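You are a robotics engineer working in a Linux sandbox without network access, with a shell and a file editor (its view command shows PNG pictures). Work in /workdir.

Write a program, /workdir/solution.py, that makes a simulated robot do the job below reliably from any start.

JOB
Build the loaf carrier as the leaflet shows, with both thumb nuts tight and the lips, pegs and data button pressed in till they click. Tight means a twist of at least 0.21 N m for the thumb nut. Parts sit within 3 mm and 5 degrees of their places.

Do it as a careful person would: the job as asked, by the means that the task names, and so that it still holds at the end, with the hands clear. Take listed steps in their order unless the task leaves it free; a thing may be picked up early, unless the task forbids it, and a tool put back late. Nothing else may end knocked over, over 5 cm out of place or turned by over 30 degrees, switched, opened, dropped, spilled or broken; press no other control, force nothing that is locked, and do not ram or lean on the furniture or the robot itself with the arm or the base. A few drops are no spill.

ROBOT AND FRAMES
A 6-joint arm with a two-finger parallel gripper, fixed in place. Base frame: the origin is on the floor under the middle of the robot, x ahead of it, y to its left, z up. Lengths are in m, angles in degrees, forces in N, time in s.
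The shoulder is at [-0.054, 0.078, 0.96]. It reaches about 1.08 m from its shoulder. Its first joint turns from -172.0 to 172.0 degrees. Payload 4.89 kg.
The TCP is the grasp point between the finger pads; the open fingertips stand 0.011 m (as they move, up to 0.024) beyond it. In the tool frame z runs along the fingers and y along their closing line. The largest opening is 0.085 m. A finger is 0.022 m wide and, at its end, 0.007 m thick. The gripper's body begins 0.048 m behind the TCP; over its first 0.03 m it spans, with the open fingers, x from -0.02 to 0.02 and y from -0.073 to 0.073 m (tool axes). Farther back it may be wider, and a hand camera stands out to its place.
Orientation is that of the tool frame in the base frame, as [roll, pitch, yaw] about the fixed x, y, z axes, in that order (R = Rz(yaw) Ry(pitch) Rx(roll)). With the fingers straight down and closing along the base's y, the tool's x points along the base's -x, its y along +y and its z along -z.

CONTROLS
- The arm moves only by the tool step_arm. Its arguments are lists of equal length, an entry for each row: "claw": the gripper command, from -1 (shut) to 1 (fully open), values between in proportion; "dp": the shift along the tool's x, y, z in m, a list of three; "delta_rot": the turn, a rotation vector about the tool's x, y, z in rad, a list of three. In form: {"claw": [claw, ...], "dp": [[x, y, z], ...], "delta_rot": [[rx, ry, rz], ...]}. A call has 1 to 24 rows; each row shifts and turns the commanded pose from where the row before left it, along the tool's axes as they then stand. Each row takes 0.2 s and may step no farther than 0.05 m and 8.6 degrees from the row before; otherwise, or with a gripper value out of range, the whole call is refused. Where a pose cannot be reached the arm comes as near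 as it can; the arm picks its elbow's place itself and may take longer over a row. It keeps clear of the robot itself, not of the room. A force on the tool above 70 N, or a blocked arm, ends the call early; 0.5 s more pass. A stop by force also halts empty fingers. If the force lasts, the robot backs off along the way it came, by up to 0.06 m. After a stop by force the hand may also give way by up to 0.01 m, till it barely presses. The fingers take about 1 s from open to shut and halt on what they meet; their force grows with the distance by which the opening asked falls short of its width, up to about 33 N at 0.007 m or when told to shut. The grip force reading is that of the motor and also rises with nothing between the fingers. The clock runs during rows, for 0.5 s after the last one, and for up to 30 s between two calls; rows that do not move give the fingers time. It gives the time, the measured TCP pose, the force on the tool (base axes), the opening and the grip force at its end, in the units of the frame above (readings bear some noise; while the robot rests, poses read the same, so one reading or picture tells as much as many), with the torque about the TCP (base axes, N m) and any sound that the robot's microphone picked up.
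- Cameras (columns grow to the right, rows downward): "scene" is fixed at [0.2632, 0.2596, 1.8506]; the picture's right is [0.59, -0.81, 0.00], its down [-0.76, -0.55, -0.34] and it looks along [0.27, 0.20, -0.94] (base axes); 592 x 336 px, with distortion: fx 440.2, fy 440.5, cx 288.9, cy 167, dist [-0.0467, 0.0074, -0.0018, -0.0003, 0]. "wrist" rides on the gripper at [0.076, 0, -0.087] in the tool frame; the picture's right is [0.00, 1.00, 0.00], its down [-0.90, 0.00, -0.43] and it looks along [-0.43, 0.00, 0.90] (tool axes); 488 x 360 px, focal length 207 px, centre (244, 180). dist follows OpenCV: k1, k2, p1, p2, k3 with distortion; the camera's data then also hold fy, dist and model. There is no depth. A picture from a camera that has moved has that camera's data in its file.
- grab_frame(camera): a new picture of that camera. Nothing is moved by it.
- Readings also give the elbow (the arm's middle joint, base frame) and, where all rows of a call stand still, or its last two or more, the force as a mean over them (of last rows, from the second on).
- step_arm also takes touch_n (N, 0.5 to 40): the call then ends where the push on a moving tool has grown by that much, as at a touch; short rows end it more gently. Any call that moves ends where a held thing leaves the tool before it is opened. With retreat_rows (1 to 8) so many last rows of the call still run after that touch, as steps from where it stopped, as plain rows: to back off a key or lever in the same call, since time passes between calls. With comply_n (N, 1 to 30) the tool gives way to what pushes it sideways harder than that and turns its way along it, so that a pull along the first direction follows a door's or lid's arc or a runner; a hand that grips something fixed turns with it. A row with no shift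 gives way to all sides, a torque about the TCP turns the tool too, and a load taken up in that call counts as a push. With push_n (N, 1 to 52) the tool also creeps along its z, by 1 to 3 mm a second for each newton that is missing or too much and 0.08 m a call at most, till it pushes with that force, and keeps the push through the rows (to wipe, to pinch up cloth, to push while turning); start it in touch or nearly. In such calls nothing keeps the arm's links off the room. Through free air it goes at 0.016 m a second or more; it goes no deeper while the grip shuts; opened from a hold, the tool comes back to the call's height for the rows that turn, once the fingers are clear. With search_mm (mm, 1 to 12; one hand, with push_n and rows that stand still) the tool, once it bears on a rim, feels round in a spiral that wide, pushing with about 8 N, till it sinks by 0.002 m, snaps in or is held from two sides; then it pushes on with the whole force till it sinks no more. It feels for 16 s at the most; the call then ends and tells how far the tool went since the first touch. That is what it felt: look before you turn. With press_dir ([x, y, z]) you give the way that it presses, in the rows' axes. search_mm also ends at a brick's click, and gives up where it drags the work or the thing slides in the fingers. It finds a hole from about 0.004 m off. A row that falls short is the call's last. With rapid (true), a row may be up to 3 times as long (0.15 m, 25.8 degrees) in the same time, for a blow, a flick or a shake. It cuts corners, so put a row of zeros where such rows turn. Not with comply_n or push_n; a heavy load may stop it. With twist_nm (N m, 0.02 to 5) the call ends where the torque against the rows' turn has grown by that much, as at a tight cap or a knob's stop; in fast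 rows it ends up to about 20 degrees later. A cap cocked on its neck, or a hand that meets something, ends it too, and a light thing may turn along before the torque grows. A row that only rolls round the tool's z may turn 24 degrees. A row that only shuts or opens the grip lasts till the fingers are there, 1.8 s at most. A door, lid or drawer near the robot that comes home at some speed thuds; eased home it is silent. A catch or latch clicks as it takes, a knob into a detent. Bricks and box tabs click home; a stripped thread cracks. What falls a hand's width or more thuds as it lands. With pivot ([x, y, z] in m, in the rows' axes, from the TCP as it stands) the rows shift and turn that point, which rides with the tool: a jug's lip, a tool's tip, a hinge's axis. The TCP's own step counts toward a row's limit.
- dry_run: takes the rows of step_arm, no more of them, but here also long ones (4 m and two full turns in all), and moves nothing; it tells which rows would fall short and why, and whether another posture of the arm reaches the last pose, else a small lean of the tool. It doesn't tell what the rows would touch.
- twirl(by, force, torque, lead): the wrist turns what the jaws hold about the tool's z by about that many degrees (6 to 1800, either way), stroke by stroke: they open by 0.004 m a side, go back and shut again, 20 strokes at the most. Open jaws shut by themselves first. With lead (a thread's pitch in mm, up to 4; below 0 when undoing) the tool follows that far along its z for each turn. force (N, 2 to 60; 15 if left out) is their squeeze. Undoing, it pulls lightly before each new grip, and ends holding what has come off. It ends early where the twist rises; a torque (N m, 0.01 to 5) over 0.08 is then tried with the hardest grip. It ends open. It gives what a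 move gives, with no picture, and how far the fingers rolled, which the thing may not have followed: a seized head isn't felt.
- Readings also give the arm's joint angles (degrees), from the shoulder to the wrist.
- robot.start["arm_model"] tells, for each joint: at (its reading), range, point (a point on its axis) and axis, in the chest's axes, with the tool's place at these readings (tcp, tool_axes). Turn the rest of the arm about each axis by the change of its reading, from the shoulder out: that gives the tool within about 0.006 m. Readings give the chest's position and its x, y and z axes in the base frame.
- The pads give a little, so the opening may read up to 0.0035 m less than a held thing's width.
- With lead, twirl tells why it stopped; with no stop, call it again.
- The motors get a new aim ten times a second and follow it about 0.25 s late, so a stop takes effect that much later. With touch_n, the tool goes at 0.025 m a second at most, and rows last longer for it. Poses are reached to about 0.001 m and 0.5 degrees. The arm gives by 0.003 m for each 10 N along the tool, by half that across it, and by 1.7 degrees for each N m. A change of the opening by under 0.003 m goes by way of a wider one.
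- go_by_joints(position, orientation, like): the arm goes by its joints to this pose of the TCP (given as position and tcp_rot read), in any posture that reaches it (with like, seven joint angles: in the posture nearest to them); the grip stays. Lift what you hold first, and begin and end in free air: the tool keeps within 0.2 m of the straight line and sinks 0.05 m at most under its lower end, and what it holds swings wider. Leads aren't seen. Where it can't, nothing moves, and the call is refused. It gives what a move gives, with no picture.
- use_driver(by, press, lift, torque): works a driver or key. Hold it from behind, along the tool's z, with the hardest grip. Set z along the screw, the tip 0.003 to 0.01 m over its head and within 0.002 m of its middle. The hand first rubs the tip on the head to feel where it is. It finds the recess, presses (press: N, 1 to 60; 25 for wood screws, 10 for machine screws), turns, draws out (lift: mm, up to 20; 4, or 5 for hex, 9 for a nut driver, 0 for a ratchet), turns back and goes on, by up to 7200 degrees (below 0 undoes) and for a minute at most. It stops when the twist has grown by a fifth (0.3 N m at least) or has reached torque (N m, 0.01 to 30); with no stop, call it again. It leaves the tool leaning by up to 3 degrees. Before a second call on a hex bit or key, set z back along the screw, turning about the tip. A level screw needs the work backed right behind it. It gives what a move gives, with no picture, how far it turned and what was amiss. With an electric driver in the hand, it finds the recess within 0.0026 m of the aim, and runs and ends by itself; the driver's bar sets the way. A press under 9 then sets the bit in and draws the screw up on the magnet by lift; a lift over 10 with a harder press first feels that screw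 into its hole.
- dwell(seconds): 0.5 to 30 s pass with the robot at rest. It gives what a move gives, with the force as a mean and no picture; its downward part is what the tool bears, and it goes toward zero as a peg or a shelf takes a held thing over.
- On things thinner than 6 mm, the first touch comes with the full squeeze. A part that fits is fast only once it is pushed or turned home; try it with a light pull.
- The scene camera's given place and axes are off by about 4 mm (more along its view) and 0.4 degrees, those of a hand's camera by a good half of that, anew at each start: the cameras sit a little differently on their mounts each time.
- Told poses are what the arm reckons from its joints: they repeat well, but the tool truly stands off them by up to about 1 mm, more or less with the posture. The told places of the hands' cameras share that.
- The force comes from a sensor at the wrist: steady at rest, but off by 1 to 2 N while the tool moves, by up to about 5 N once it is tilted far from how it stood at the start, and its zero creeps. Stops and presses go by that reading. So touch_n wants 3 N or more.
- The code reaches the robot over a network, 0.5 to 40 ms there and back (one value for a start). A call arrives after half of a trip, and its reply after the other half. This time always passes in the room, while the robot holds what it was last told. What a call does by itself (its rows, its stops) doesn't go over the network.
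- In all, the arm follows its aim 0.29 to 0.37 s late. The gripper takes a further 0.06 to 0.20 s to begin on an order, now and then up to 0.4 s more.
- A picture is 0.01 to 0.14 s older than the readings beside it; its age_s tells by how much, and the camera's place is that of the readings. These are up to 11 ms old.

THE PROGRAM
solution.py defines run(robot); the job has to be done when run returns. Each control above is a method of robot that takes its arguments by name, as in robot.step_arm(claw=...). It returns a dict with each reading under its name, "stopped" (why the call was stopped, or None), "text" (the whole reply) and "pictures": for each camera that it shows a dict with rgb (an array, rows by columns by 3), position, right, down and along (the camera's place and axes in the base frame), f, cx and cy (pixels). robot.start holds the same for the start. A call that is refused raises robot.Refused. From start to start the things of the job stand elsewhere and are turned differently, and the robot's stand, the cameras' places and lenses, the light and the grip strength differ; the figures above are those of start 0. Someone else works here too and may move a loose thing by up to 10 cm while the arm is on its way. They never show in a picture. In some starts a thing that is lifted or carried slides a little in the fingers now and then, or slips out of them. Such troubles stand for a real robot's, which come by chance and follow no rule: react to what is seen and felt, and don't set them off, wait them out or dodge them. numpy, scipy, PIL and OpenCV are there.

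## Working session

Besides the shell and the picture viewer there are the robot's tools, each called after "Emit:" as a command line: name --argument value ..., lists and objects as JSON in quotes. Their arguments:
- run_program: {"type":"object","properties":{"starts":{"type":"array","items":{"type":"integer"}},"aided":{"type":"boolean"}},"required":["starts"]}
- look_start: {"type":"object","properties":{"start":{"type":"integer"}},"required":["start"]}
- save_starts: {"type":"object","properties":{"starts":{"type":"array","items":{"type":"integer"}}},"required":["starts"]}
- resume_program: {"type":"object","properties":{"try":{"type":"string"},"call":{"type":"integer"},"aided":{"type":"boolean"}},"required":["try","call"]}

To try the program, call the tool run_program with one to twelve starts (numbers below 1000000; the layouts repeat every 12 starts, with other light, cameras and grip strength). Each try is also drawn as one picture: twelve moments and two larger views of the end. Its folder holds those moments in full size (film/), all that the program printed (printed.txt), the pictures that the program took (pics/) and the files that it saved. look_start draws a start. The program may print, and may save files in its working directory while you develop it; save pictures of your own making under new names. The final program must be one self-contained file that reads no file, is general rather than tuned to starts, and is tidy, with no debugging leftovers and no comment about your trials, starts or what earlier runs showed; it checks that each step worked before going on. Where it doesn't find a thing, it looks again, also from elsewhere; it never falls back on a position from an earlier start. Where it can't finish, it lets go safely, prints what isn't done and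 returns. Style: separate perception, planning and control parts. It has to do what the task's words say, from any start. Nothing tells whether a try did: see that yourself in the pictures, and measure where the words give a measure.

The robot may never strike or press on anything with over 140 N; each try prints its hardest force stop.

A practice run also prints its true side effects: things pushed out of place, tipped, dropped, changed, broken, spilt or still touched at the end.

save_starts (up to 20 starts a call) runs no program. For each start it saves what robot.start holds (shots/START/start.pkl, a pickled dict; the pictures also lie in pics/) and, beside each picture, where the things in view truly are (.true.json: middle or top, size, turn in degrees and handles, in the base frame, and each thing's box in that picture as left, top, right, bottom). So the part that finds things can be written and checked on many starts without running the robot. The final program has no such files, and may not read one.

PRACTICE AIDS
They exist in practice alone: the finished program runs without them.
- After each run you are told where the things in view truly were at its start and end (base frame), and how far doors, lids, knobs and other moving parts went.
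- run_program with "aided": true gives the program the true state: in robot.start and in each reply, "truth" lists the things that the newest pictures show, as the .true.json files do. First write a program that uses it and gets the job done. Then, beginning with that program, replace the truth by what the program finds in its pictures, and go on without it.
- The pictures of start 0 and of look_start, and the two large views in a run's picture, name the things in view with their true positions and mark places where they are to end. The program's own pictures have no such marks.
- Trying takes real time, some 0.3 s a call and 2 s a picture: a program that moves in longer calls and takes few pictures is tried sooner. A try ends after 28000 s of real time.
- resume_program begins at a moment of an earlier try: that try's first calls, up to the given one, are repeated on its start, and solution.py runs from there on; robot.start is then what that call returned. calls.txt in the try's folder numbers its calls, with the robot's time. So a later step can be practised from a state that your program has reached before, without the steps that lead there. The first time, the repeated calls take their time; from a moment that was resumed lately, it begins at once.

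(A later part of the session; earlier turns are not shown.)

```bash
cd /workdir && cat src/40_find.py
```

```text
# ======================================================================
# Perception, part 2: finding things by their colours and outlines
# ======================================================================

UNKNOWN, GREEN, LIGHT, GREY, DARK, RED, YELLOW, BLUE, OTHER, EXPLAINED = range(10)
COLOURS = {'floor': [LIGHT], 'rail': [LIGHT, BLUE], 'rod rack': [GREY], 'leaflet': [LIGHT],
           'plate rack': [GREY], 'rest': [GREY, DARK], 'lip': [LIGHT],
           'divider': [BLUE], 'end plate': [LIGHT], 'rod': [GREY, DARK, LIGHT, OTHER],
           'nut': [DARK], 'peg': [RED], 'button': [YELLOW]}

# Spots that tell which way up a part lies: (spot, a point beside it, normal, whether they differ).
MARKS = {'lip': [((x, y, z), (x, 0.7 * y, z), unit((x, 0, z - 0.008)), x == 0) for y in (-PIN_Y, PIN_Y)
                 for x, z in ((0, 0), (0, 0.016), (-0.007, 0.008), (0.007, 0.008))],
         'nut': [mark for x in (-0.006, 0.006) for mark in
                 (((x, 0, 0), (2.1 * x, 0, NUT_BOSS), -Z, True),
                  ((1.2 * x, 0, NUT_HEIGHT), (2 * x, 0, NUT_HEIGHT), Z, False))],
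         'peg': [((0, 0, -STUB), (0, 0.007, 0), -Z, True), ((0, 0, 0.028), (0, 0.005, 0.028), Z, False)],
         'button': [((0, 0, -STUB), (0, 0.009, 0), -Z, True), ((0, 0, 0.016), (0, 0.007, 0.016), Z, False)]}


def shades(view):
    """Red over green, blue over green, and green itself, all as logarithms."""
    red, green, blue = cv2.split(np.log(cv2.GaussianBlur(view.rgb.astype(np.float32), (0, 0), 0.8) + 4))
    return np.dstack([red - green, blue - green, green])


class Palette:
    """Names the colours of pixels, taking the bench's green as the reference."""

    def __init__(self, views):
        values = np.vstack([shades(v)[~v.hand_mask()][::7] for v in views])
        self.bench = np.median(values[(values[:, 0] < -0.08) & (values[:, 1] < -0.04)], axis=0)

    def of(self, view):
        if view.colours is None:
            red, blue, light = np.moveaxis(shades(view) - self.bench, 2, 0)
            neutral = np.hypot(red - 0.27, blue - 0.13) < 0.15
            view.colours = np.select(
                [view.hand_mask(), np.hypot(red, blue) < 0.13, neutral & (light > 0.16),
                 neutral & (light > -0.38), neutral, (blue < -0.3) & (red > 0.2), red > 0.6,
                 blue > 0.3], [UNKNOWN, GREEN, LIGHT, GREY, DARK, YELLOW, RED, BLUE],
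                OTHER).astype(np.uint8)
        return view.colours

    def unexplained(self, view, known):
        """The colours, without what the known things account for or may hide."""
        colours = self.of(view).copy()
        for thing in known:
            solids = thing.solids(view).grown(0.012 if thing.kind == 'leaflet' else 0.0025)
            own = np.isin(colours, COLOURS[thing.kind]) | (thing.kind == 'leaflet')
            tall = solids.frames[:, 2, 3] > LOW + 0.015
            colours[view.cover(solids.subset(~tall)) & own] = EXPLAINED
            colours[view.cover(solids.subset(tall)) & own] = UNKNOWN
        return colours

    def at(self, view, points, blockers):
        """The colours at some points; UNKNOWN for those that are hidden."""
        pixels, depth = view.project(points)
        keep = view.inside(pixels, depth)
        keep[keep] = ~blockers.hide(view.eye, points[keep])
        found = np.full(len(points), UNKNOWN)
        found[keep] = self.of(view)[tuple(np.round(pixels[keep]).astype(int).T[::-1])]
        return found

    def agreement(self, thing, views, others):
        """How well the colours on a thing are the ones that it should have, from 0 to 1."""
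        blockers = Solids.join(o.solids() for o in others if o is not thing)
        points = apply(thing.T, thing.shape.skin[::len(thing.shape.skin) // 300 + 1])
        points += 0.15 * (thing.middle - points)
        right = shown = 0
        for view in views:
            found = self.at(view, points, blockers)
            in_shade = LIGHT in COLOURS[thing.kind] and angle_between(view.eye - thing.middle, Z) > 50
            right += np.isin(found, COLOURS[thing.kind] + [GREY] * in_shade).sum()
            shown += (found != UNKNOWN).sum()
        wrong = seen = 0
        for view, (*pair, normal, differ) in itertools.product(views, MARKS.get(thing.kind, ())):
            pair = apply(thing.T, pair)
            if (angle_between(thing.T[:3, :3] @ normal, view.eye - pair[0]) < 50
                    and self.at(view, pair, blockers).all()):
                a, b = np.log(sample(view.rgb, view.project(pair)[0]) + 4.0)
                seen += 1
                wrong += (np.abs(a - b).max() > 0.25) != differ
        return min(right / max(shown, 30) / 0.65, 1) * (1 - 0.4 * wrong / (seen + 1))

    def likeness(self, thing, views, others):
        """How well a thing's edges and colours agree with the views, from 0 to 1."""
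        return sweep(thing, views, others, STAY) * self.agreement(thing, views, others)


LOW = BENCH_Z + PLATE       # most things on the bench have their top near this height


class Overview:
    """What several views show of a level plane, seen from above."""

    def __init__(self, views, colours, level, low, high, cell):
        self.low, self.cell = np.array(low, float), cell
        self.size = tuple(np.ceil((np.array(high) - low) / cell).astype(int))
        points = np.dstack([self.place(np.moveaxis(np.indices(self.size), 0, 2)),
                            np.full(self.size, level)])
        self.votes = np.zeros((EXPLAINED + 1,) + self.size, np.float32)
        for view, picture in zip(views, colours):
            pixels, depth = view.project(points)
            seen = np.nonzero(view.inside(pixels, depth))
            column, row = np.round(pixels[seen]).astype(int).T
            weight = (0.3 / np.linalg.norm(points[seen] - view.eye, axis=1)) ** 3
            self.votes[(picture[row, column],) + seen] += weight
        self.seen = self.votes[UNKNOWN + 1:].sum(axis=0)

    def place(self, index):
        return self.low + self.cell * np.asarray(index)

    def share(self, colours):
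        return self.votes[colours].sum(axis=0) / (self.seen + 0.02)

    def bench(self):
        """The outline of the largest green area."""
        green = ndimage.binary_opening(self.share([GREEN]) > 0.5, iterations=2)
        labels, _ = ndimage.label(green)
        largest = labels == np.bincount(labels[green]).argmax()
        return cv2.convexHull(self.place(np.argwhere(largest)).astype(np.float32))

    def peaks(self, colours, inside, around, yaws):
        """Spots where a pattern of points has the colours inside and lacks them around;
        best first, as (score, point, yaw)."""
        share = self.share(colours)
        reach = int(np.linalg.norm(around, axis=1).max() / self.cell) + 2
        best, best_yaw = np.zeros(self.size, np.float32), np.zeros(self.size)
        for yaw in yaws:
            kernel = np.zeros((2 * reach + 1,) * 2, np.float32)
            for points, weight in ((inside, 1.0), (around, -0.8)):
                index = np.round(points @ turn(Z, yaw)[:2, :2].T / self.cell).astype(int) + reach
                np.add.at(kernel, tuple(index.T), weight / len(points))
            score = cv2.filter2D(share, -1, kernel, borderType=cv2.BORDER_CONSTANT)
            best_yaw[score > best] = yaw
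            best = np.maximum(best, score)
        top = np.argwhere((best == ndimage.maximum_filter(best, int(0.024 / self.cell) | 1)) & (best > 0.1))
        return sorted(((best[tuple(i)], self.place(i), best_yaw[tuple(i)]) for i in top),
                      key=lambda peak: -peak[0])


@lru_cache(maxsize=None)
def footprint(kind, up):
    """Points inside and around what a resting part covers, and the yaws worth trying."""
    if kind == 'leaflet':
        points = grid((0.04, 0.004), (0.24, 0.004))
        on = (points[:, 0] > 0.015) & (np.abs(points[:, 1]) < 0.2)
        return points[on], points[points[:, 0] < -0.003], np.arange(-180, 180, 4)
    T = resting(kind, up, (0, 0))
    skin = apply(T, SHAPES[kind].skin)[:, :2]
    half = np.abs(skin).max(axis=0)
    points = grid((half[0] + 0.012, 0.002), (half[1] + 0.012, 0.002))
    far = np.maximum(cKDTree(skin).query(points)[0], 0)
    step = np.clip(0.3 / half.max(), 2, 15)
    return (points[far < 0.0036], points[(far > 0.005) & (far < 0.012)],
            [0] if is_upright_round(kind, up) else np.arange(-90, 90, step))


def within(outline, point):
    """How far a point lies inside an outline."""
    return cv2.pointPolygonTest(outline, (float(point[0]), float(point[1])), True)


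def nearest_views(views, point, count):
    """The views that show a point from nearest by."""
    def shows(view):
        pixel, depth = view.project(point)
        return view.inside(pixel, depth, 10) and not view.hand_mask()[int(pixel[1]), int(pixel[0])]
    return sorted(filter(shows, views), key=lambda v: np.linalg.norm(v.eye - point))[:count]


def slid(reach, step, rise=0.0, spin=0.0, tilt=0.0):
    """Offsets for a sweep; the angles go in steps of a third of their reach."""
    return grid((reach, step), (reach, step), (rise, step), (tilt, tilt / 2), (tilt, tilt / 2),
                (spin, spin / 3))


def directions(count):
    """Directions spread evenly over the sphere."""
    z = 1 - (2 * np.arange(count) + 1) / count
    a = np.arange(count) * np.pi * (3 - np.sqrt(5))
    return np.stack([np.sqrt(1 - z * z) * np.cos(a), np.sqrt(1 - z * z) * np.sin(a), z], 1)


STAY = np.eye(4)[None]
POOR_MATCH, GOOD_MATCH, FINE_MATCH = 0.3, 0.5, 0.6


class Finder:
    """Finds things in a set of views."""

    def __init__(self, palette, views, known):
        self.palette, self.views, self.known = palette, views, known

    def overview(self, low, high, cell, level=LOW):
        colours = [self.palette.unexplained(v, self.known) for v in self.views]
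        return Overview(self.views, colours, level, low, high, cell)

    def fixture(self, kind, shape, overview, bench):
        """The pose of a large thing that lies flat on the bench; None if it is not seen."""
        colours = COLOURS[kind] + {'rod rack': [DARK], 'plate rack': [DARK, BLUE, LIGHT]}.get(kind, [])
        peaks = [p for p in overview.peaks(colours, *footprint(kind, (0, 0, 1)))
                 if within(bench, p[1]) > 0.02]
        level = BENCH_Z + {'leaflet': 0, 'rail': REST_HEIGHT}.get(kind, PLATE)
        reach = 0.04 if kind == 'leaflet' else 0.009
        found = []
        for score, point, yaw in peaks[:2]:
            for flip in (0,) if kind in ('rail', 'leaflet') else (0, 180):
                thing = Thing(kind, pose((*point, level), turn(Z, yaw + flip)), shape)
                sweep(thing, self.views, self.known, motions(slid(reach, reach / 4, spin=3), thing.middle))
                fit({thing: on_bench(thing, rise=0.0005)}, self.views, self.known, (4, 2.5, 1.5))
                found.append((score * sweep(thing, self.views, self.known, STAY), thing.T))
        match, T = max(found, key=lambda f: f[0], default=(0, None))
        return pose((*T[:2, 3], level), turn(Z, heading(T[:3, 0]))) if match > 0.15 else None

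    def parts(self, kind, count, overview, bench):
        """Up to `count` loose parts of a kind, the best matches first."""
        peaks = []
        for up, rank in RESTS[kind]:
            if up.sum() > 0:
                peaks += [(score - 0.15 * rank, point) for score, point, _ in
                          overview.peaks(COLOURS[kind], *footprint(kind, tuple(up)))]
        spots, found = [], []
        for _, point in sorted(peaks, key=lambda peak: -peak[0]):
            if within(bench, point) > 0 and all(np.linalg.norm(point - s) > 0.02 for s in spots):
                spots.append(point)
        tries = count + 4
        for point in spots:
            if not tries or sum(t.match > GOOD_MATCH for t in found) >= count:
                break
            if all(t.solids().distance([(*point, t.middle[2])])[0] > 0.004 for t in found):
                tries -= 1
                thing = self.identify(kind, point)
                if thing and thing.match > POOR_MATCH:
                    rivals = [t for t in found if overlap(thing, [t]) > 0.003]
                    if all(t.match < thing.match for t in rivals):
                        found = [t for t in found if t not in rivals] + [thing]
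        return sorted(found, key=lambda t: -t.match)[:count]

    def identify(self, kind, point):
        """Works out how a part lies that is seen near a point of the bench."""
        views = nearest_views(self.views, np.r_[point, LOW], 5)
        if not views:
            return None
        colours = [self.palette.unexplained(v, self.known) for v in views]
        others = self._around(point, views)
        options = []
        for level, (up, _) in itertools.product(levels(point, others), RESTS[kind]):
            low, high = SHAPES[kind].extent(rotation_between(up, Z))
            reach = (high - low).max() / 2 + 0.04
            local = Overview(views, colours, level + 0.7 * (high - low)[2], point - reach,
                             point + reach, 0.002)
            peaks = [p for p in local.peaks(COLOURS[kind], *footprint(kind, tuple(up)))
                     if np.linalg.norm(p[1] - point) < 0.025]
            for (_, centre, yaw), flip in itertools.product(peaks[:1], flips(kind, up)):
                thing = Thing(kind, resting(kind, up, centre, yaw + flip, level))
                spin = 0 if is_upright_round(kind, up) else min(24, 0.25 / reach ** 1.5 / 2)
                moves = motions(slid(0.0075, 0.0015, spin=spin), thing.middle)
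                options.append((sweep(thing, views, others, moves), thing))
        options = [t for _, t in sorted(options, key=lambda o: -o[0])[:4]]
        for thing in options:
            fit({thing: on_bench(thing, 0.003, 5, 0.0005)}, views, others, (2, 1.5, 1.2))
            self.rate(thing, views, others)
        best = max(options, key=lambda t: t.match, default=None)
        if best and POOR_MATCH / 2 < best.match < FINE_MATCH:
            leaning = self._leaning(best, views, others)
            if leaning.match > best.match + 0.08:
                return leaning
        return best

    def _leaning(self, guess, views, others):
        """The best match among the poses in which a part leans on something."""
        kind, options = guess.kind, []
        if kind in STUBBY:
            turns = [turn(Z, heading(d)) @ turn(Y, angle_between(d, Z)) for d in directions(90)]
        else:
            along = guess.T[:3, np.argmax(np.ptp(guess.shape.skin, axis=0))]
            turns = [turn(np.cross(along, Z) + 1e-6 * X, a) @ turn(along, b) @ guess.T[:3, :3]
                     for a in range(-30, 31, 5) for b in ((0,) if kind == 'rod' else (-30, 0, 30))]
        for R in turns:
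            thing = Thing(kind, pose(guess.middle - R @ guess.shape.middle, R))
            moves = motions(slid(0.005, 0.0025, rise=0.005 if kind in STUBBY else 0.02), thing.middle)
            options.append((sweep(thing, views[:3], others, moves), thing))
        options = [t for _, t in sorted(options, key=lambda o: -o[0])[:5]]
        for thing in options:
            for reach, angle in ((0.003, 10), (0.001, 4)):
                sweep(thing, views, others, motions(slid(reach, reach / 2, reach), thing.middle))
                sweep(thing, views, others, motions(grid(*[(0, 1)] * 3, *[(angle, angle / 2)] * 3),
                                                    thing.middle))
            fit({thing: freedom(0.003, 6, pivot=thing.shape.middle)}, views, others, (2, 1.5, 1.2))
            if kind in ROUND:
                axis = thing.T[:3, 2]
                thing.T = pose(thing.p, turn(Z, heading(axis)) @ turn(Y, angle_between(axis, Z)))
            self.rate(thing, views, others)
        return max(options, key=lambda t: t.match)

    def _around(self, point, views):
        """The known things that are near a point or may hide it."""
        target = np.r_[point, LOW]
        rays = np.vstack([np.linspace(target, v.eye, 12) for v in views])
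        return [t for t in self.known if t.solids().distance(rays).min() < 0.07]

    def rate(self, thing, views, others):
        """Sets a thing's `match`: how well its edges, its colours and the room it needs agree."""
        room = np.clip(1.3 - overlap(thing, others) / 0.006, 0.3, 1)
        thing.match = room * self.palette.likeness(thing, views, others)


def overlap(thing, others):
    """How deep a thing would stand in the bench or in other things."""
    solids = Solids.join([BENCH] + [t.solids() for t in others if t is not thing])
    return max(0.0, -solids.near(thing.middle, 0.25).distance(apply(thing.T, thing.shape.skin)).min())


def levels(point, others):
    """The heights of the surfaces near a point that a part could rest on."""
    heights = [BENCH_Z]
    for thing in others:
        if thing.kind == 'rest' and np.linalg.norm(point - thing.p[:2]) < 0.08:
            heights.append(thing.p[2])
        if thing.kind in ('floor', 'rail', 'rod rack', 'plate rack', 'lip'):
            top = apply(thing.T, thing.shape.solids.subset([0]).skin(1.0))[:, 2].max()
            near = thing.solids().distance([(*point, top - 0.002)])[0]
            if near < 0.012 and all(abs(top - h) > 0.002 for h in heights):
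                heights.append(top)
            if near < -0.0019 and thing.kind != 'lip' and inside_rim(thing, point) > 0.02:
                heights = [top]
    return heights


def inside_rim(thing, point):
    """How far a point lies inside the outline of a flat thing."""
    local = apply(inverse(thing.T), (*point, thing.p[2]))
    return (thing.shape.solids.halves[0, :2] - np.abs(local[:2])).min()


def is_upright_round(kind, up):
    return kind in ROUND and abs(up[2]) > 0.9


def flips(kind, up):
    """The turns that leave a part's footprint about the same, but not the part."""
    return (0, 180) if kind == 'end plate' or (kind == 'divider' and up[1]) else (0,)


@lru_cache(maxsize=None)
def stocked(kind):
    """The shape of a rack together with the parts that stand in it."""
    shape = Shape().add(SHAPES[kind], np.eye(4))
    for part, slot in STOCK.get(kind, ()):
        shape.add(SHAPES[part], pose(slot))
    return shape
```

```bash
cd /workdir && cat src/45_scene.py src/50_reach.py
```

```text
# ======================================================================
# Perception, part 3: keeping track of the scene
# ======================================================================

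class Scene:
    """What is believed to stand where."""

    def __init__(self, things=(), bench=None):
        self.things, self.bench = list(things), bench

    def loose(self, *kinds):
        return [t for t in self.things if t.kind in kinds and t.place is None]

    def mounted(self, *kinds):
        return [t for t in self.things if t.place is not None and t.kind in (kinds or PLACES)]

    def one(self, kind):
        return next(iter(self.loose(kind)), None)

    @property
    def floor(self):
        return self.one('floor')

    def missing(self, kind):
        return len(PLACES[kind]) - len(self.loose(kind)) - len(self.mounted(kind))

    def free_places(self, kind):
        taken = [t.place for t in self.mounted(kind)]
        return [pose(p) for p in PLACES[kind] if not any(np.allclose(pose(p), T) for T in taken)]

    def free_slots(self, kind):
        """The rack that has slots for a kind of part, and those of them that are empty."""
        for name, slots in SLOTS.items():
            rack, poses = self.one(name), [pose(p) for k, p in slots if k == kind]
            if rack and poses:
                standing = [t.p for t in self.loose(kind) if t.grip is None]
                return rack, [T for T in poses if all(np.linalg.norm((rack.T @ T)[:3, 3] - p) > 0.01
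                                                      for p in standing)]
        return None, []

    def mount(self, thing, place, fast=False):
        thing.place, thing.T = pose(place[:3, 3]), self.floor.T @ pose(place[:3, 3])
        thing.fast = fast or thing.kind not in SNAPS + ('nut',)

    def set_floor(self, T):
        self.floor.T = T
        for thing in self.mounted():
            thing.T = T @ thing.place

    def assembly(self):
        """The floor with all that is fast on it as one thing, and the other things."""
        shape, fast = Shape().add(SHAPES['floor'], np.eye(4)), [t for t in self.mounted() if t.fast]
        for thing in fast:
            shape.add(thing.shape, thing.place)
        return (Thing('floor', self.floor.T, shape),
                [t for t in self.things if t is not self.floor and t not in fast])


FIXTURES = ('floor', 'rail', 'rod rack', 'plate rack', 'leaflet')
WORKSPACE = ((0.1, -1.1), (1.3, 1.2))
FLOOR_MATCH = 0.3
SEATED = 0.002
SLIDE_MARGIN = 0.035    # how much better a view has to agree with a slide than with none
PINCH = np.array([0, 0, 0.012])     # where the pads bear, in the tool frame


def unlikeliness(offsets, *sigmas):
    """A sweep's penalty for offsets that are large beside the expected ones."""
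    return 0.3 * ((offsets / sigmas) ** 2).sum(axis=1)


class Eyes:
    """Takes pictures with the hand's camera and keeps the scene up to date with them."""

    def __init__(self, robot, arm, scene):
        self.robot, self.arm, self.scene, self.mount = robot, arm, scene, Mount()
        first = View(robot.start['pictures']['wrist'], arm.tool, arm.opening, self.mount)
        self.seat = inverse(arm.tool) @ first.told
        self.palette = None

    def look(self):
        picture = self.robot.grab_frame(camera='wrist')['pictures']['wrist']
        view = View(picture, None, self.arm.opening, self.mount)
        view.tool = view.told @ inverse(self.seat)
        for thing in self.scene.things:
            thing.T = thing.pose_in(view)
        return view

    # ---- finding --------------------------------------------------------

    def find_fixtures(self, views):
        """Finds the bench and the large things on it. Returns the kinds that are still missing."""
        scene, self.palette = self.scene, Palette(views)
        finder = Finder(self.palette, views, scene.things)
        scene.bench = finder.overview(*WORKSPACE, 0.004).bench()
        for kind in FIXTURES:
            T = None if scene.one(kind) else finder.fixture(
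                kind, stocked(kind), finder.overview(*WORKSPACE, 0.004), scene.bench)
            if T is not None:
                scene.things += [Thing(kind, T)] + [Thing('rest', T)] * (kind == 'rail')
                scene.things += [Thing(part, T @ pose(p)) for part, p in STOCK.get(kind, ())]
        return [kind for kind in FIXTURES if not scene.one(kind)]

    def calibrate(self, views):
        """Fits the camera's seat to the open pads and the large things, then the others one by one."""
        pads = Thing('pads', views[0].tool, PADS)
        pads.grip = np.eye(4)
        offsets = grid((0.005, 0.0005), (0.005, 0.0005), (0.011, 0.001), *[(0, 1)] * 3)
        offsets[:, :3] = offsets[:, :3] @ self.seat[:3, :3].T
        sweep(pads, views[::3], (), motions(offsets, PINCH))
        self.mount.error = inverse(pads.grip @ self.seat) @ self.seat @ self.mount.error
        pads.grip = np.eye(4)
        large = self.scene.loose('floor', 'rod rack', 'plate rack', 'end plate')
        priors = {t: on_bench(t, rise=0.00005, tilt=0.01) for t in large}
        fit({pads: freedom(0, 0), **priors}, views, self.scene.things, (5, 3, 2, 2, 1.5, 1.5), self.mount)
        for thing in self.scene.things:
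            if thing not in large:
                self.track(thing, nearest_views(views, thing.middle, 6), 0.006)

    def find_missing(self, views, least=POOR_MATCH):
        """Adds as many of the missing parts as the views show, and returns them."""
        scene, known = self.scene, len(self.scene.things)
        finder = Finder(self.palette, views, scene.things)
        low, high = scene.bench.min(axis=0)[0] - 0.03, scene.bench.max(axis=0)[0] + 0.03
        for kind in PLACES:
            self._find_standing(kind, views)
            if scene.missing(kind):
                overview = finder.overview(low, high, 0.003)
                found = finder.parts(kind, scene.missing(kind), overview, scene.bench)
                scene.things += [t for t in found if t.match > least]
        return scene.things[known:]

    def _find_standing(self, kind, views):
        """Adds missing parts that stand in a rack or in a free place of the carrier."""
        scene = self.scene
        rack, slots = scene.free_slots(kind)
        places = [(rack, T) for T in slots]
        if all(not scene.free_places(k) for k in itertools.takewhile(lambda k: k != kind, PLACES)):
            places += [(scene.floor, T) for T in scene.free_places(kind)]
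        for base, T in places:
            thing = Thing(kind, base.T @ T)
            near = nearest_views(views, thing.middle, 4)
            height = self.height(thing, near) if scene.missing(kind) and near else None
            if height is not None and thing.match > GOOD_MATCH:
                scene.things.append(thing)
                if base is scene.floor:
                    scene.mount(thing, T)
                    thing.fast &= height < SEATED

    def reconsider(self, thing, views):
        """Checks a part against some views. It is found anew if it has moved a little,
        and struck off if it is not there."""
        scene, near = self.scene, nearest_views(views, thing.middle, 4)
        if not near:
            return
        if thing.place is not None:
            height = self.height(thing, near)
            if height is None:
                scene.things.remove(thing)
            elif height > SEATED:
                thing.fast = False
        elif self.track(thing, near) < FINE_MATCH + 0.05:
            scene.things.remove(thing)
            found = Finder(self.palette, views, scene.things).identify(thing.kind, thing.middle[:2])
            if found and found.match > thing.match + 0.03:
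                thing.T, thing.match, thing.failed = found.T, found.match, set()
            if thing.match > POOR_MATCH:
                scene.things.append(thing)

    def find_floor(self, views):
        """Finds the floor anew after it has been moved far. Tells whether it was found."""
        whole, others = self.scene.assembly()
        finder = Finder(self.palette, views, others)
        T = finder.fixture('floor', whole.shape, finder.overview(*WORKSPACE, 0.004), self.scene.bench)
        if T is not None:
            self.scene.set_floor(T)
        return T is not None

    # ---- tracking -------------------------------------------------------

    def shows(self, view, thing):
        """Tells whether a fair part of a thing is in view."""
        others = Solids.join(t.solids() for t in self.scene.things if t is not thing)
        return np.mean(self.palette.at(view, apply(thing.T, thing.shape.skin), others) != UNKNOWN) > 0.3

    def track(self, thing, views, reach=0.004):
        """Corrects the pose of a thing that should be about where it is believed to be."""
        if not views:
            return 0.0
        size = np.linalg.norm(np.ptp(apply(thing.T, thing.shape.skin)[:, :2], axis=0))
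        spin = 0 if thing.kind in ROUND and tilt(thing.T) < 8 else min(np.degrees(reach / size), 6)
        offsets = slid(reach, reach / 5, spin=spin)
        sweep(thing, views, self.scene.things, motions(offsets, thing.middle),
              unlikeliness(offsets, reach / 3, reach / 3, 1, 1, 1, spin + 0.01))
        fit({thing: on_bench(thing, reach / 4, spin / 2, 0.0001, 0.02)}, views, self.scene.things,
            (1.5, 1.2))
        thing.match = self.palette.likeness(thing, views, self.scene.things)
        return thing.match

    def track_floor(self, views, reach=0.003, spin=0.15, focus=None):
        """Corrects the floor's pose; returns the share of its edges that were found."""
        whole, others = self.scene.assembly()
        whole.focus = focus
        offsets = slid(reach, min(reach / 4, 0.0015), spin=spin * (spin > 0.3))
        sweep(whole, views, others, motions(offsets, whole.p),
              unlikeliness(offsets, reach / 3, reach / 3, 1, 1, 1, spin))
        fit({whole: on_bench(whole, reach / 2, spin, 0.00003, 0.003)}, views, others,
            (2.5, 1.5, 1.2) if reach > 0.005 else (1.5, 1.2))
        match = sweep(whole, views, others, STAY)
        if match > FLOOR_MATCH:
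            self.scene.set_floor(whole.T)
        return match

    def height(self, thing, views):
        """How far a part stands above its pose, up to its entry; None if it is not there."""
        probe, others = Thing(thing.kind, thing.T), [t for t in self.scene.things if t is not thing]
        offsets = grid((0.0008, 0.0008), (0.0008, 0.0008), (0.018, 0.0006), *[(0, 1)] * 3)
        offsets = offsets[(offsets[:, 2] > -0.002) & (offsets[:, 2] < ENTRY[thing.kind] + 0.001)]
        sweep(probe, views, others, motions(offsets, probe.p),
              unlikeliness(offsets, 0.0004, 0.0004, 0.01, 1, 1, 1))
        thing.match = self.palette.likeness(probe, views, others)
        return probe.p[2] - thing.p[2] if thing.match > POOR_MATCH else None


class Grip:
    """Follows the pose of a held part in the fingers. The pads centre and square the part,
    so it can only shift and turn in the plane between them."""

    def __init__(self, thing, others):
        self.thing, self.others, self.start, self.views = thing, others, thing.grip, []
        self.touched = False        # whether it has been pushed against something since the last view

    def update(self, view):
        """Takes in a new view. Tells whether the part has slid since the one before."""
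        thing = self.thing
        near = grid((0.002, 0.0004), (0, 1), (0.0008, 0.0004), (0, 1), (0.3, 0.3), (0, 1))
        stay, merit = self._best(view, near, unlikeliness(near, 0.006, 1, 0.004, 1, 2, 1))
        slide, rival = self._best(view, *self._slides([v.tool for v in self.views[-1:] + [view]]))
        has_slid = rival > merit + SLIDE_MARGIN
        if has_slid or not self.views:
            self.start, self.views = (slide if has_slid else stay) @ thing.grip, []
        self.views, self.touched = self.views[-2:] + [view], False
        thing.grip = self.start
        prior = freedom((0.0005, 0.0002, 0.0005), (0.1, 0.5 if has_slid else 0.1, 0.2),
                        axes=thing.grip[:3, :3].T, pivot=apply(inverse(thing.grip), PINCH))
        fit({thing: prior}, self.views, self.others, (1.5, 1.2))
        if has_slid:
            self.start = thing.grip
        thing.match = sweep(thing, [view], self.others, STAY)
        return has_slid

    def _best(self, view, offsets, costs):
        """The best move in the fingers near one of some offsets, and its merit."""
        def merits():
            total, count = scores(self.thing, [view], self.others, motions(offsets, PINCH))
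            return total / count - costs

        best = np.argsort(-merits())[:60]
        fine = grid((0.00025, 0.00025), (0, 1), (0.00025, 0.00025), (0, 1), (0.2, 0.2), (0, 1))
        offsets = (offsets[best, None] + fine).reshape(-1, 6)
        costs = (costs[best, None] + unlikeliness(fine, 0.006, 1, 0.006, 1, 5, 1)).ravel()
        merit = merits()
        return motions(offsets[[merit.argmax()]], PINCH)[0], merit.max()

    def _slides(self, tools):
        """The ways in which the part may have slid between some tool poses, and their costs.
        Its weight draws it down and turns it; a push may also drive it up."""
        downs = np.array([unit(-T[2, :3] * (1, 0, 1)) for T in tools])
        arm = apply(self.thing.grip, self.thing.shape.middle) - PINCH
        swing = min(0.4 + 300 * np.abs(np.cross(downs, arm)[:, 1]).max() + 6 * self.touched, 10)
        stray = 0.001 + 0.002 * np.linalg.norm(downs[0] - downs[-1])
        offsets = grid((2.5 * stray, 0.0007), (0, 1), (0.024, 0.0007), (0, 1),
                       (3 * swing, min(swing / 2, 0.7)), (0, 1))
        offsets = offsets[offsets[:, 2] > (-0.014 if self.touched else -0.001)]
        cost = unlikeliness(offsets, 8 * stray, 1, 0.1, 1, 8 * swing, 1)
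        down = unit(downs.sum(axis=0))
        offsets[:, :3] = offsets[:, :3] @ [np.cross(Y, down), Y, down]
        return offsets, cost


# ======================================================================
# Planning, part 1: what the arm can reach and where it can pass
# ======================================================================

class Chain:
    """Closed-form kinematics of the arm, in the elbow-up posture that it starts in."""

    ELBOW_FOLD = 150.0      # folded further, or with the wrist nearer the column than ...
    COLUMN_ROOM = 0.13      # ... this, the arm meets itself

    def __init__(self, start):
        model = start['arm_model']
        real = [i for i, axis in enumerate(model['axis']) if any(axis)]
        points, axes = np.array(model['point'])[real], unit(np.array(model['axis'])[real])
        across = lambda d: np.linalg.norm(d - (d @ axes[1]) * axes[1])
        self.base = points[0] + start['chest position']
        self.upper, self.fore = across(points[2] - points[1]), across(points[3] - points[2])
        self.offset = (points[4] - points[0]) @ axes[1]
        self.wrist = (points[4] - points[5]) @ axes[4]
        self.hand = (model['tcp'] - points[4]) @ axes[5]
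        limits = np.array(model['range'])[real] + (4.0, -4.0)
        limits[2, 1], limits[4] = self.ELBOW_FOLD, (20.0, 160.0)
        self.limits = np.radians(limits)

    @staticmethod
    def _plane(q1):
        """The unit vectors along and across the arm's plane."""
        c, s = np.cos(q1), np.sin(q1)
        return np.stack([c, s, 0 * c], -1), np.stack([-s, c, 0 * c], -1)

    def joints(self, poses):
        """Joint angles for tool poses, and the reach to spare (negative: not reachable)."""
        poses = np.reshape(poses, (-1, 4, 4))
        dot = lambda a, b: (a * b).sum(axis=1)
        x, z = poses[:, :3, 0], poses[:, :3, 2]
        centre = poses[:, :3, 3] - self.hand * z - self.base
        radius = np.maximum(np.hypot(centre[:, 0], centre[:, 1]), self.offset)
        q1 = np.arctan2(centre[:, 1], centre[:, 0]) - np.arcsin(self.offset / radius)
        u, v = self._plane(q1)
        n = unit(np.cross(z, v))
        out, up = dot(centre - self.wrist * n, u), (centre - self.wrist * n)[:, 2]
        far = np.hypot(out, up)
        q3 = np.arccos(np.clip((far ** 2 - self.upper ** 2 - self.fore ** 2)
                               / (2 * self.upper * self.fore), -1, 1))
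        q2 = np.arctan2(out, up) - np.arctan2(self.fore * np.sin(q3),
                                              self.upper + self.fore * np.cos(q3))
        q4 = wrap(q2 + q3 - np.arctan2(dot(n, u), n[:, 2]), 2 * np.pi) + np.pi / 2
        q5 = np.arccos(np.clip(dot(z, v), -1, 1))
        q6 = np.arctan2(-dot(x, np.cross(z, n)), -dot(x, n))
        q = np.stack([q1, q2, q3, q4, q5, q6], 1)
        inside = (q > self.limits[:, 0]) & (q < self.limits[:, 1])
        inside[:, 2] = q3 < self.limits[2, 1]
        fine = inside.all(axis=1) & (out > self.COLUMN_ROOM)
        return q, np.where(fine, self.upper + self.fore - far, -1.0)

    def spare(self, poses):
        return self.joints(poses)[1]

    def _links(self, q):
        u, v = self._plane(q[:, 0])
        way = lambda a: np.sin(a)[:, None] * u + np.cos(a)[:, None] * Z
        pitch = q[:, 1] + q[:, 2] - q[:, 3] + np.pi / 2
        elbow = self.base + self.upper * way(q[:, 1])
        end = elbow + self.fore * way(q[:, 1] + q[:, 2])
        z = np.sin(q[:, 4:5]) * way(pitch + np.pi / 2) + np.cos(q[:, 4:5]) * v
        return elbow, end, v, way(pitch), z

    def poses(self, q):
        _, end, v, n, z = self._links(q)
        x = -np.cos(q[:, 5:]) * n - np.sin(q[:, 5:]) * np.cross(z, n)
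        T = np.tile(np.eye(4), (len(q), 1, 1))
        T[:, :3, :3] = np.stack([x, np.cross(z, x), z], 2)
        T[:, :3, 3] = end + self.offset * v + self.wrist * n + self.hand * z
        return T

    BALL = 0.052

    def balls(self, q):
        """Centres of balls that cover the forearm and the wrist."""
        elbow, end, v, n, z = self._links(q)
        centre = end + self.offset * v + self.wrist * n
        chain = [elbow + s * (end - elbow) for s in np.linspace(0.3, 1, 7)]
        chain += [end + s * v for s in (-0.02, 0.05, 0.1, 0.15)]
        chain += [centre + s * n for s in (-0.125, -0.05, 0.02)]
        chain += [centre + s * z for s in (-0.025, 0.03, 0.07)]
        return np.stack(chain, 1)


class Cloud:
    """Points on a moving body, in bundles so that the far ones are dismissed at once."""

    def __init__(self, points, cell=0.025):
        self.points = points
        self.label = np.unique(np.floor(points / cell), axis=0, return_inverse=True)[1].ravel()
        count = np.bincount(self.label)
        self.centres = np.stack([np.bincount(self.label, c) / count for c in points.T], 1)
        self.radii = np.zeros(len(count))
        np.maximum.at(self.radii, self.label,
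                      np.linalg.norm(points - self.centres[self.label], axis=1))
        self.middle = points.mean(axis=0)
        self.size = np.linalg.norm(points - self.middle, axis=1).max()

    def clearance(self, T, solids, enough):
        """The least distance to the solids with the body at T, capped at `enough`."""
        solids = solids.near(apply(T, self.middle), self.size + enough)
        close = solids.distances(apply(T, self.centres)) - self.radii < enough
        if not close.any():
            return enough
        points = apply(T, self.points[close.any(axis=0)[self.label]])
        return min(enough, solids.subset(close.any(axis=1)).distance(points).min())


@lru_cache(maxsize=64)
def _hand_cloud(opening):
    fingers = finger_solids(opening)
    slim = fingers.frames[:, 2, 3] > fingertip_z(opening) - 0.03
    return Cloud(np.vstack([fingers.subset(slim).skin(0.004), fingers.subset(~slim).skin(0.007),
                            PALM.skin(0.009), CAMERA_BODY.skin(0.007)]))


def hand_cloud(opening):
    return _hand_cloud(round(float(opening), 3))


@lru_cache(maxsize=None)
def part_cloud(kind):
    return Cloud(SHAPES[kind].skin)


LEAST_SPARE = 0.004


class Space:
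    """The free space for the hand, with a given opening and load, among some things."""

    def __init__(self, chain, things, opening, load=None):
        self.chain, self.hand, self.load = chain, hand_cloud(opening), load
        self.solids = Solids.join([BENCH] + [t.solids() for t in things if t is not load])

    def opened(self, opening):
        other = copy.copy(self)
        other.hand = hand_cloud(opening)
        return other

    def clearance(self, tool, enough, with_load=True):
        q, spare = self.chain.joints(tool)
        if spare[0] < 0:
            return -1.0
        arm = self.solids.distance(self.chain.balls(q)[0]).min() - self.chain.BALL
        least = min(arm, self.hand.clearance(tool, self.solids, enough))
        if self.load is not None and with_load:
            cloud = part_cloud(self.load.kind)
            least = min(least, cloud.clearance(tool @ self.load.grip, self.solids, enough))
        return least

    def passes(self, path, wanted):
        order = np.argsort((np.arange(len(path)) + 4) % 8, kind='stable')
        return all(self.clearance(path[i], wanted + 1e-4) >= wanted for i in order)

    @staticmethod
    def line(start, goal, step=0.008):
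        distance, angle = gap(start, goal)
        count = int(max(distance / step, angle / 3, 1)) + 1
        return [blend(start, goal, s) for s in np.linspace(0, 1, count + 1)[1:]]

    def arc(self, start, goal):
        """The way on which all joints turn evenly."""
        (a, b), _ = self.chain.joints([start, goal])
        count = int(max(np.abs(b - a) @ (0.8, 0.6, 0.5, 0.3, 0.3, 0.2) / 0.012,
                        np.degrees(np.abs(b - a).max()) / 3)) + 2
        return list(self.chain.poses(a + np.linspace(0, 1, count + 1)[1:-1, None] * (b - a))) + [goal]

    def climb(self, tool, height=0.42, step=0.007):
        """Poses upward from a pose, each drawn in or out as far as the arm's reach asks."""
        inward = unit((self.chain.base - tool[:3, 3]) * (1, 1, 0))
        draws, path = np.r_[0:0.3:0.003, 0:-0.2:-0.003], [tool]
        least = min(0.012, self.chain.spare(tool)[0]) - 1e-6
        for rise in np.arange(step, height + step / 2, step):
            poses = np.tile(tool, (len(draws), 1, 1))
            poses[:, :3, 3] += rise * Z + draws[:, None] * inward
            poses = poses[self.chain.spare(poses) > least]
            if not len(poses) or gap(poses[0], path[-1])[0] > 0.04:
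                break
            path.append(poses[0])
        return path

    def route(self, start, goal):
        """Poses from start to goal: up, across and down again, no higher than need be.
        None if there is no way."""
        near_ends = [min(0.005, self.clearance(T, 0.006) - 0.001) for T in (start, goal)]
        distance, angle = gap(start, goal)
        if distance < 0.07 and angle < 40 and self.passes(self.line(start, goal), min(near_ends)):
            return self.line(start, goal)
        up, down = climbs = self.climb(start), self.climb(goal)
        rooms = [list(itertools.takewhile(near.__le__, (self.clearance(T, 0.05) for T in path)))
                 for path, near in zip(climbs, map(float, near_ends))]
        for wanted in (0.04, 0.025, 0.012):
            stops = [[i for i in range(0, len(room), 4) if room[i] >= wanted] for room in rooms]
            for i, j in sorted(itertools.product(*stops), key=sum):
                across = self.arc(up[i], down[j])
                if self.passes(across, wanted):
                    return up[1:i + 1] + across + down[:j][::-1]
        return None


def facing(yaw, lean=0.0):
    """The tool's orientation with the fingers down and leaning toward `yaw`;
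    the camera rides on the opposite side."""
    return turn(Z, yaw) @ turn(Y, -lean) @ np.diag([-1.0, 1.0, -1.0])
```

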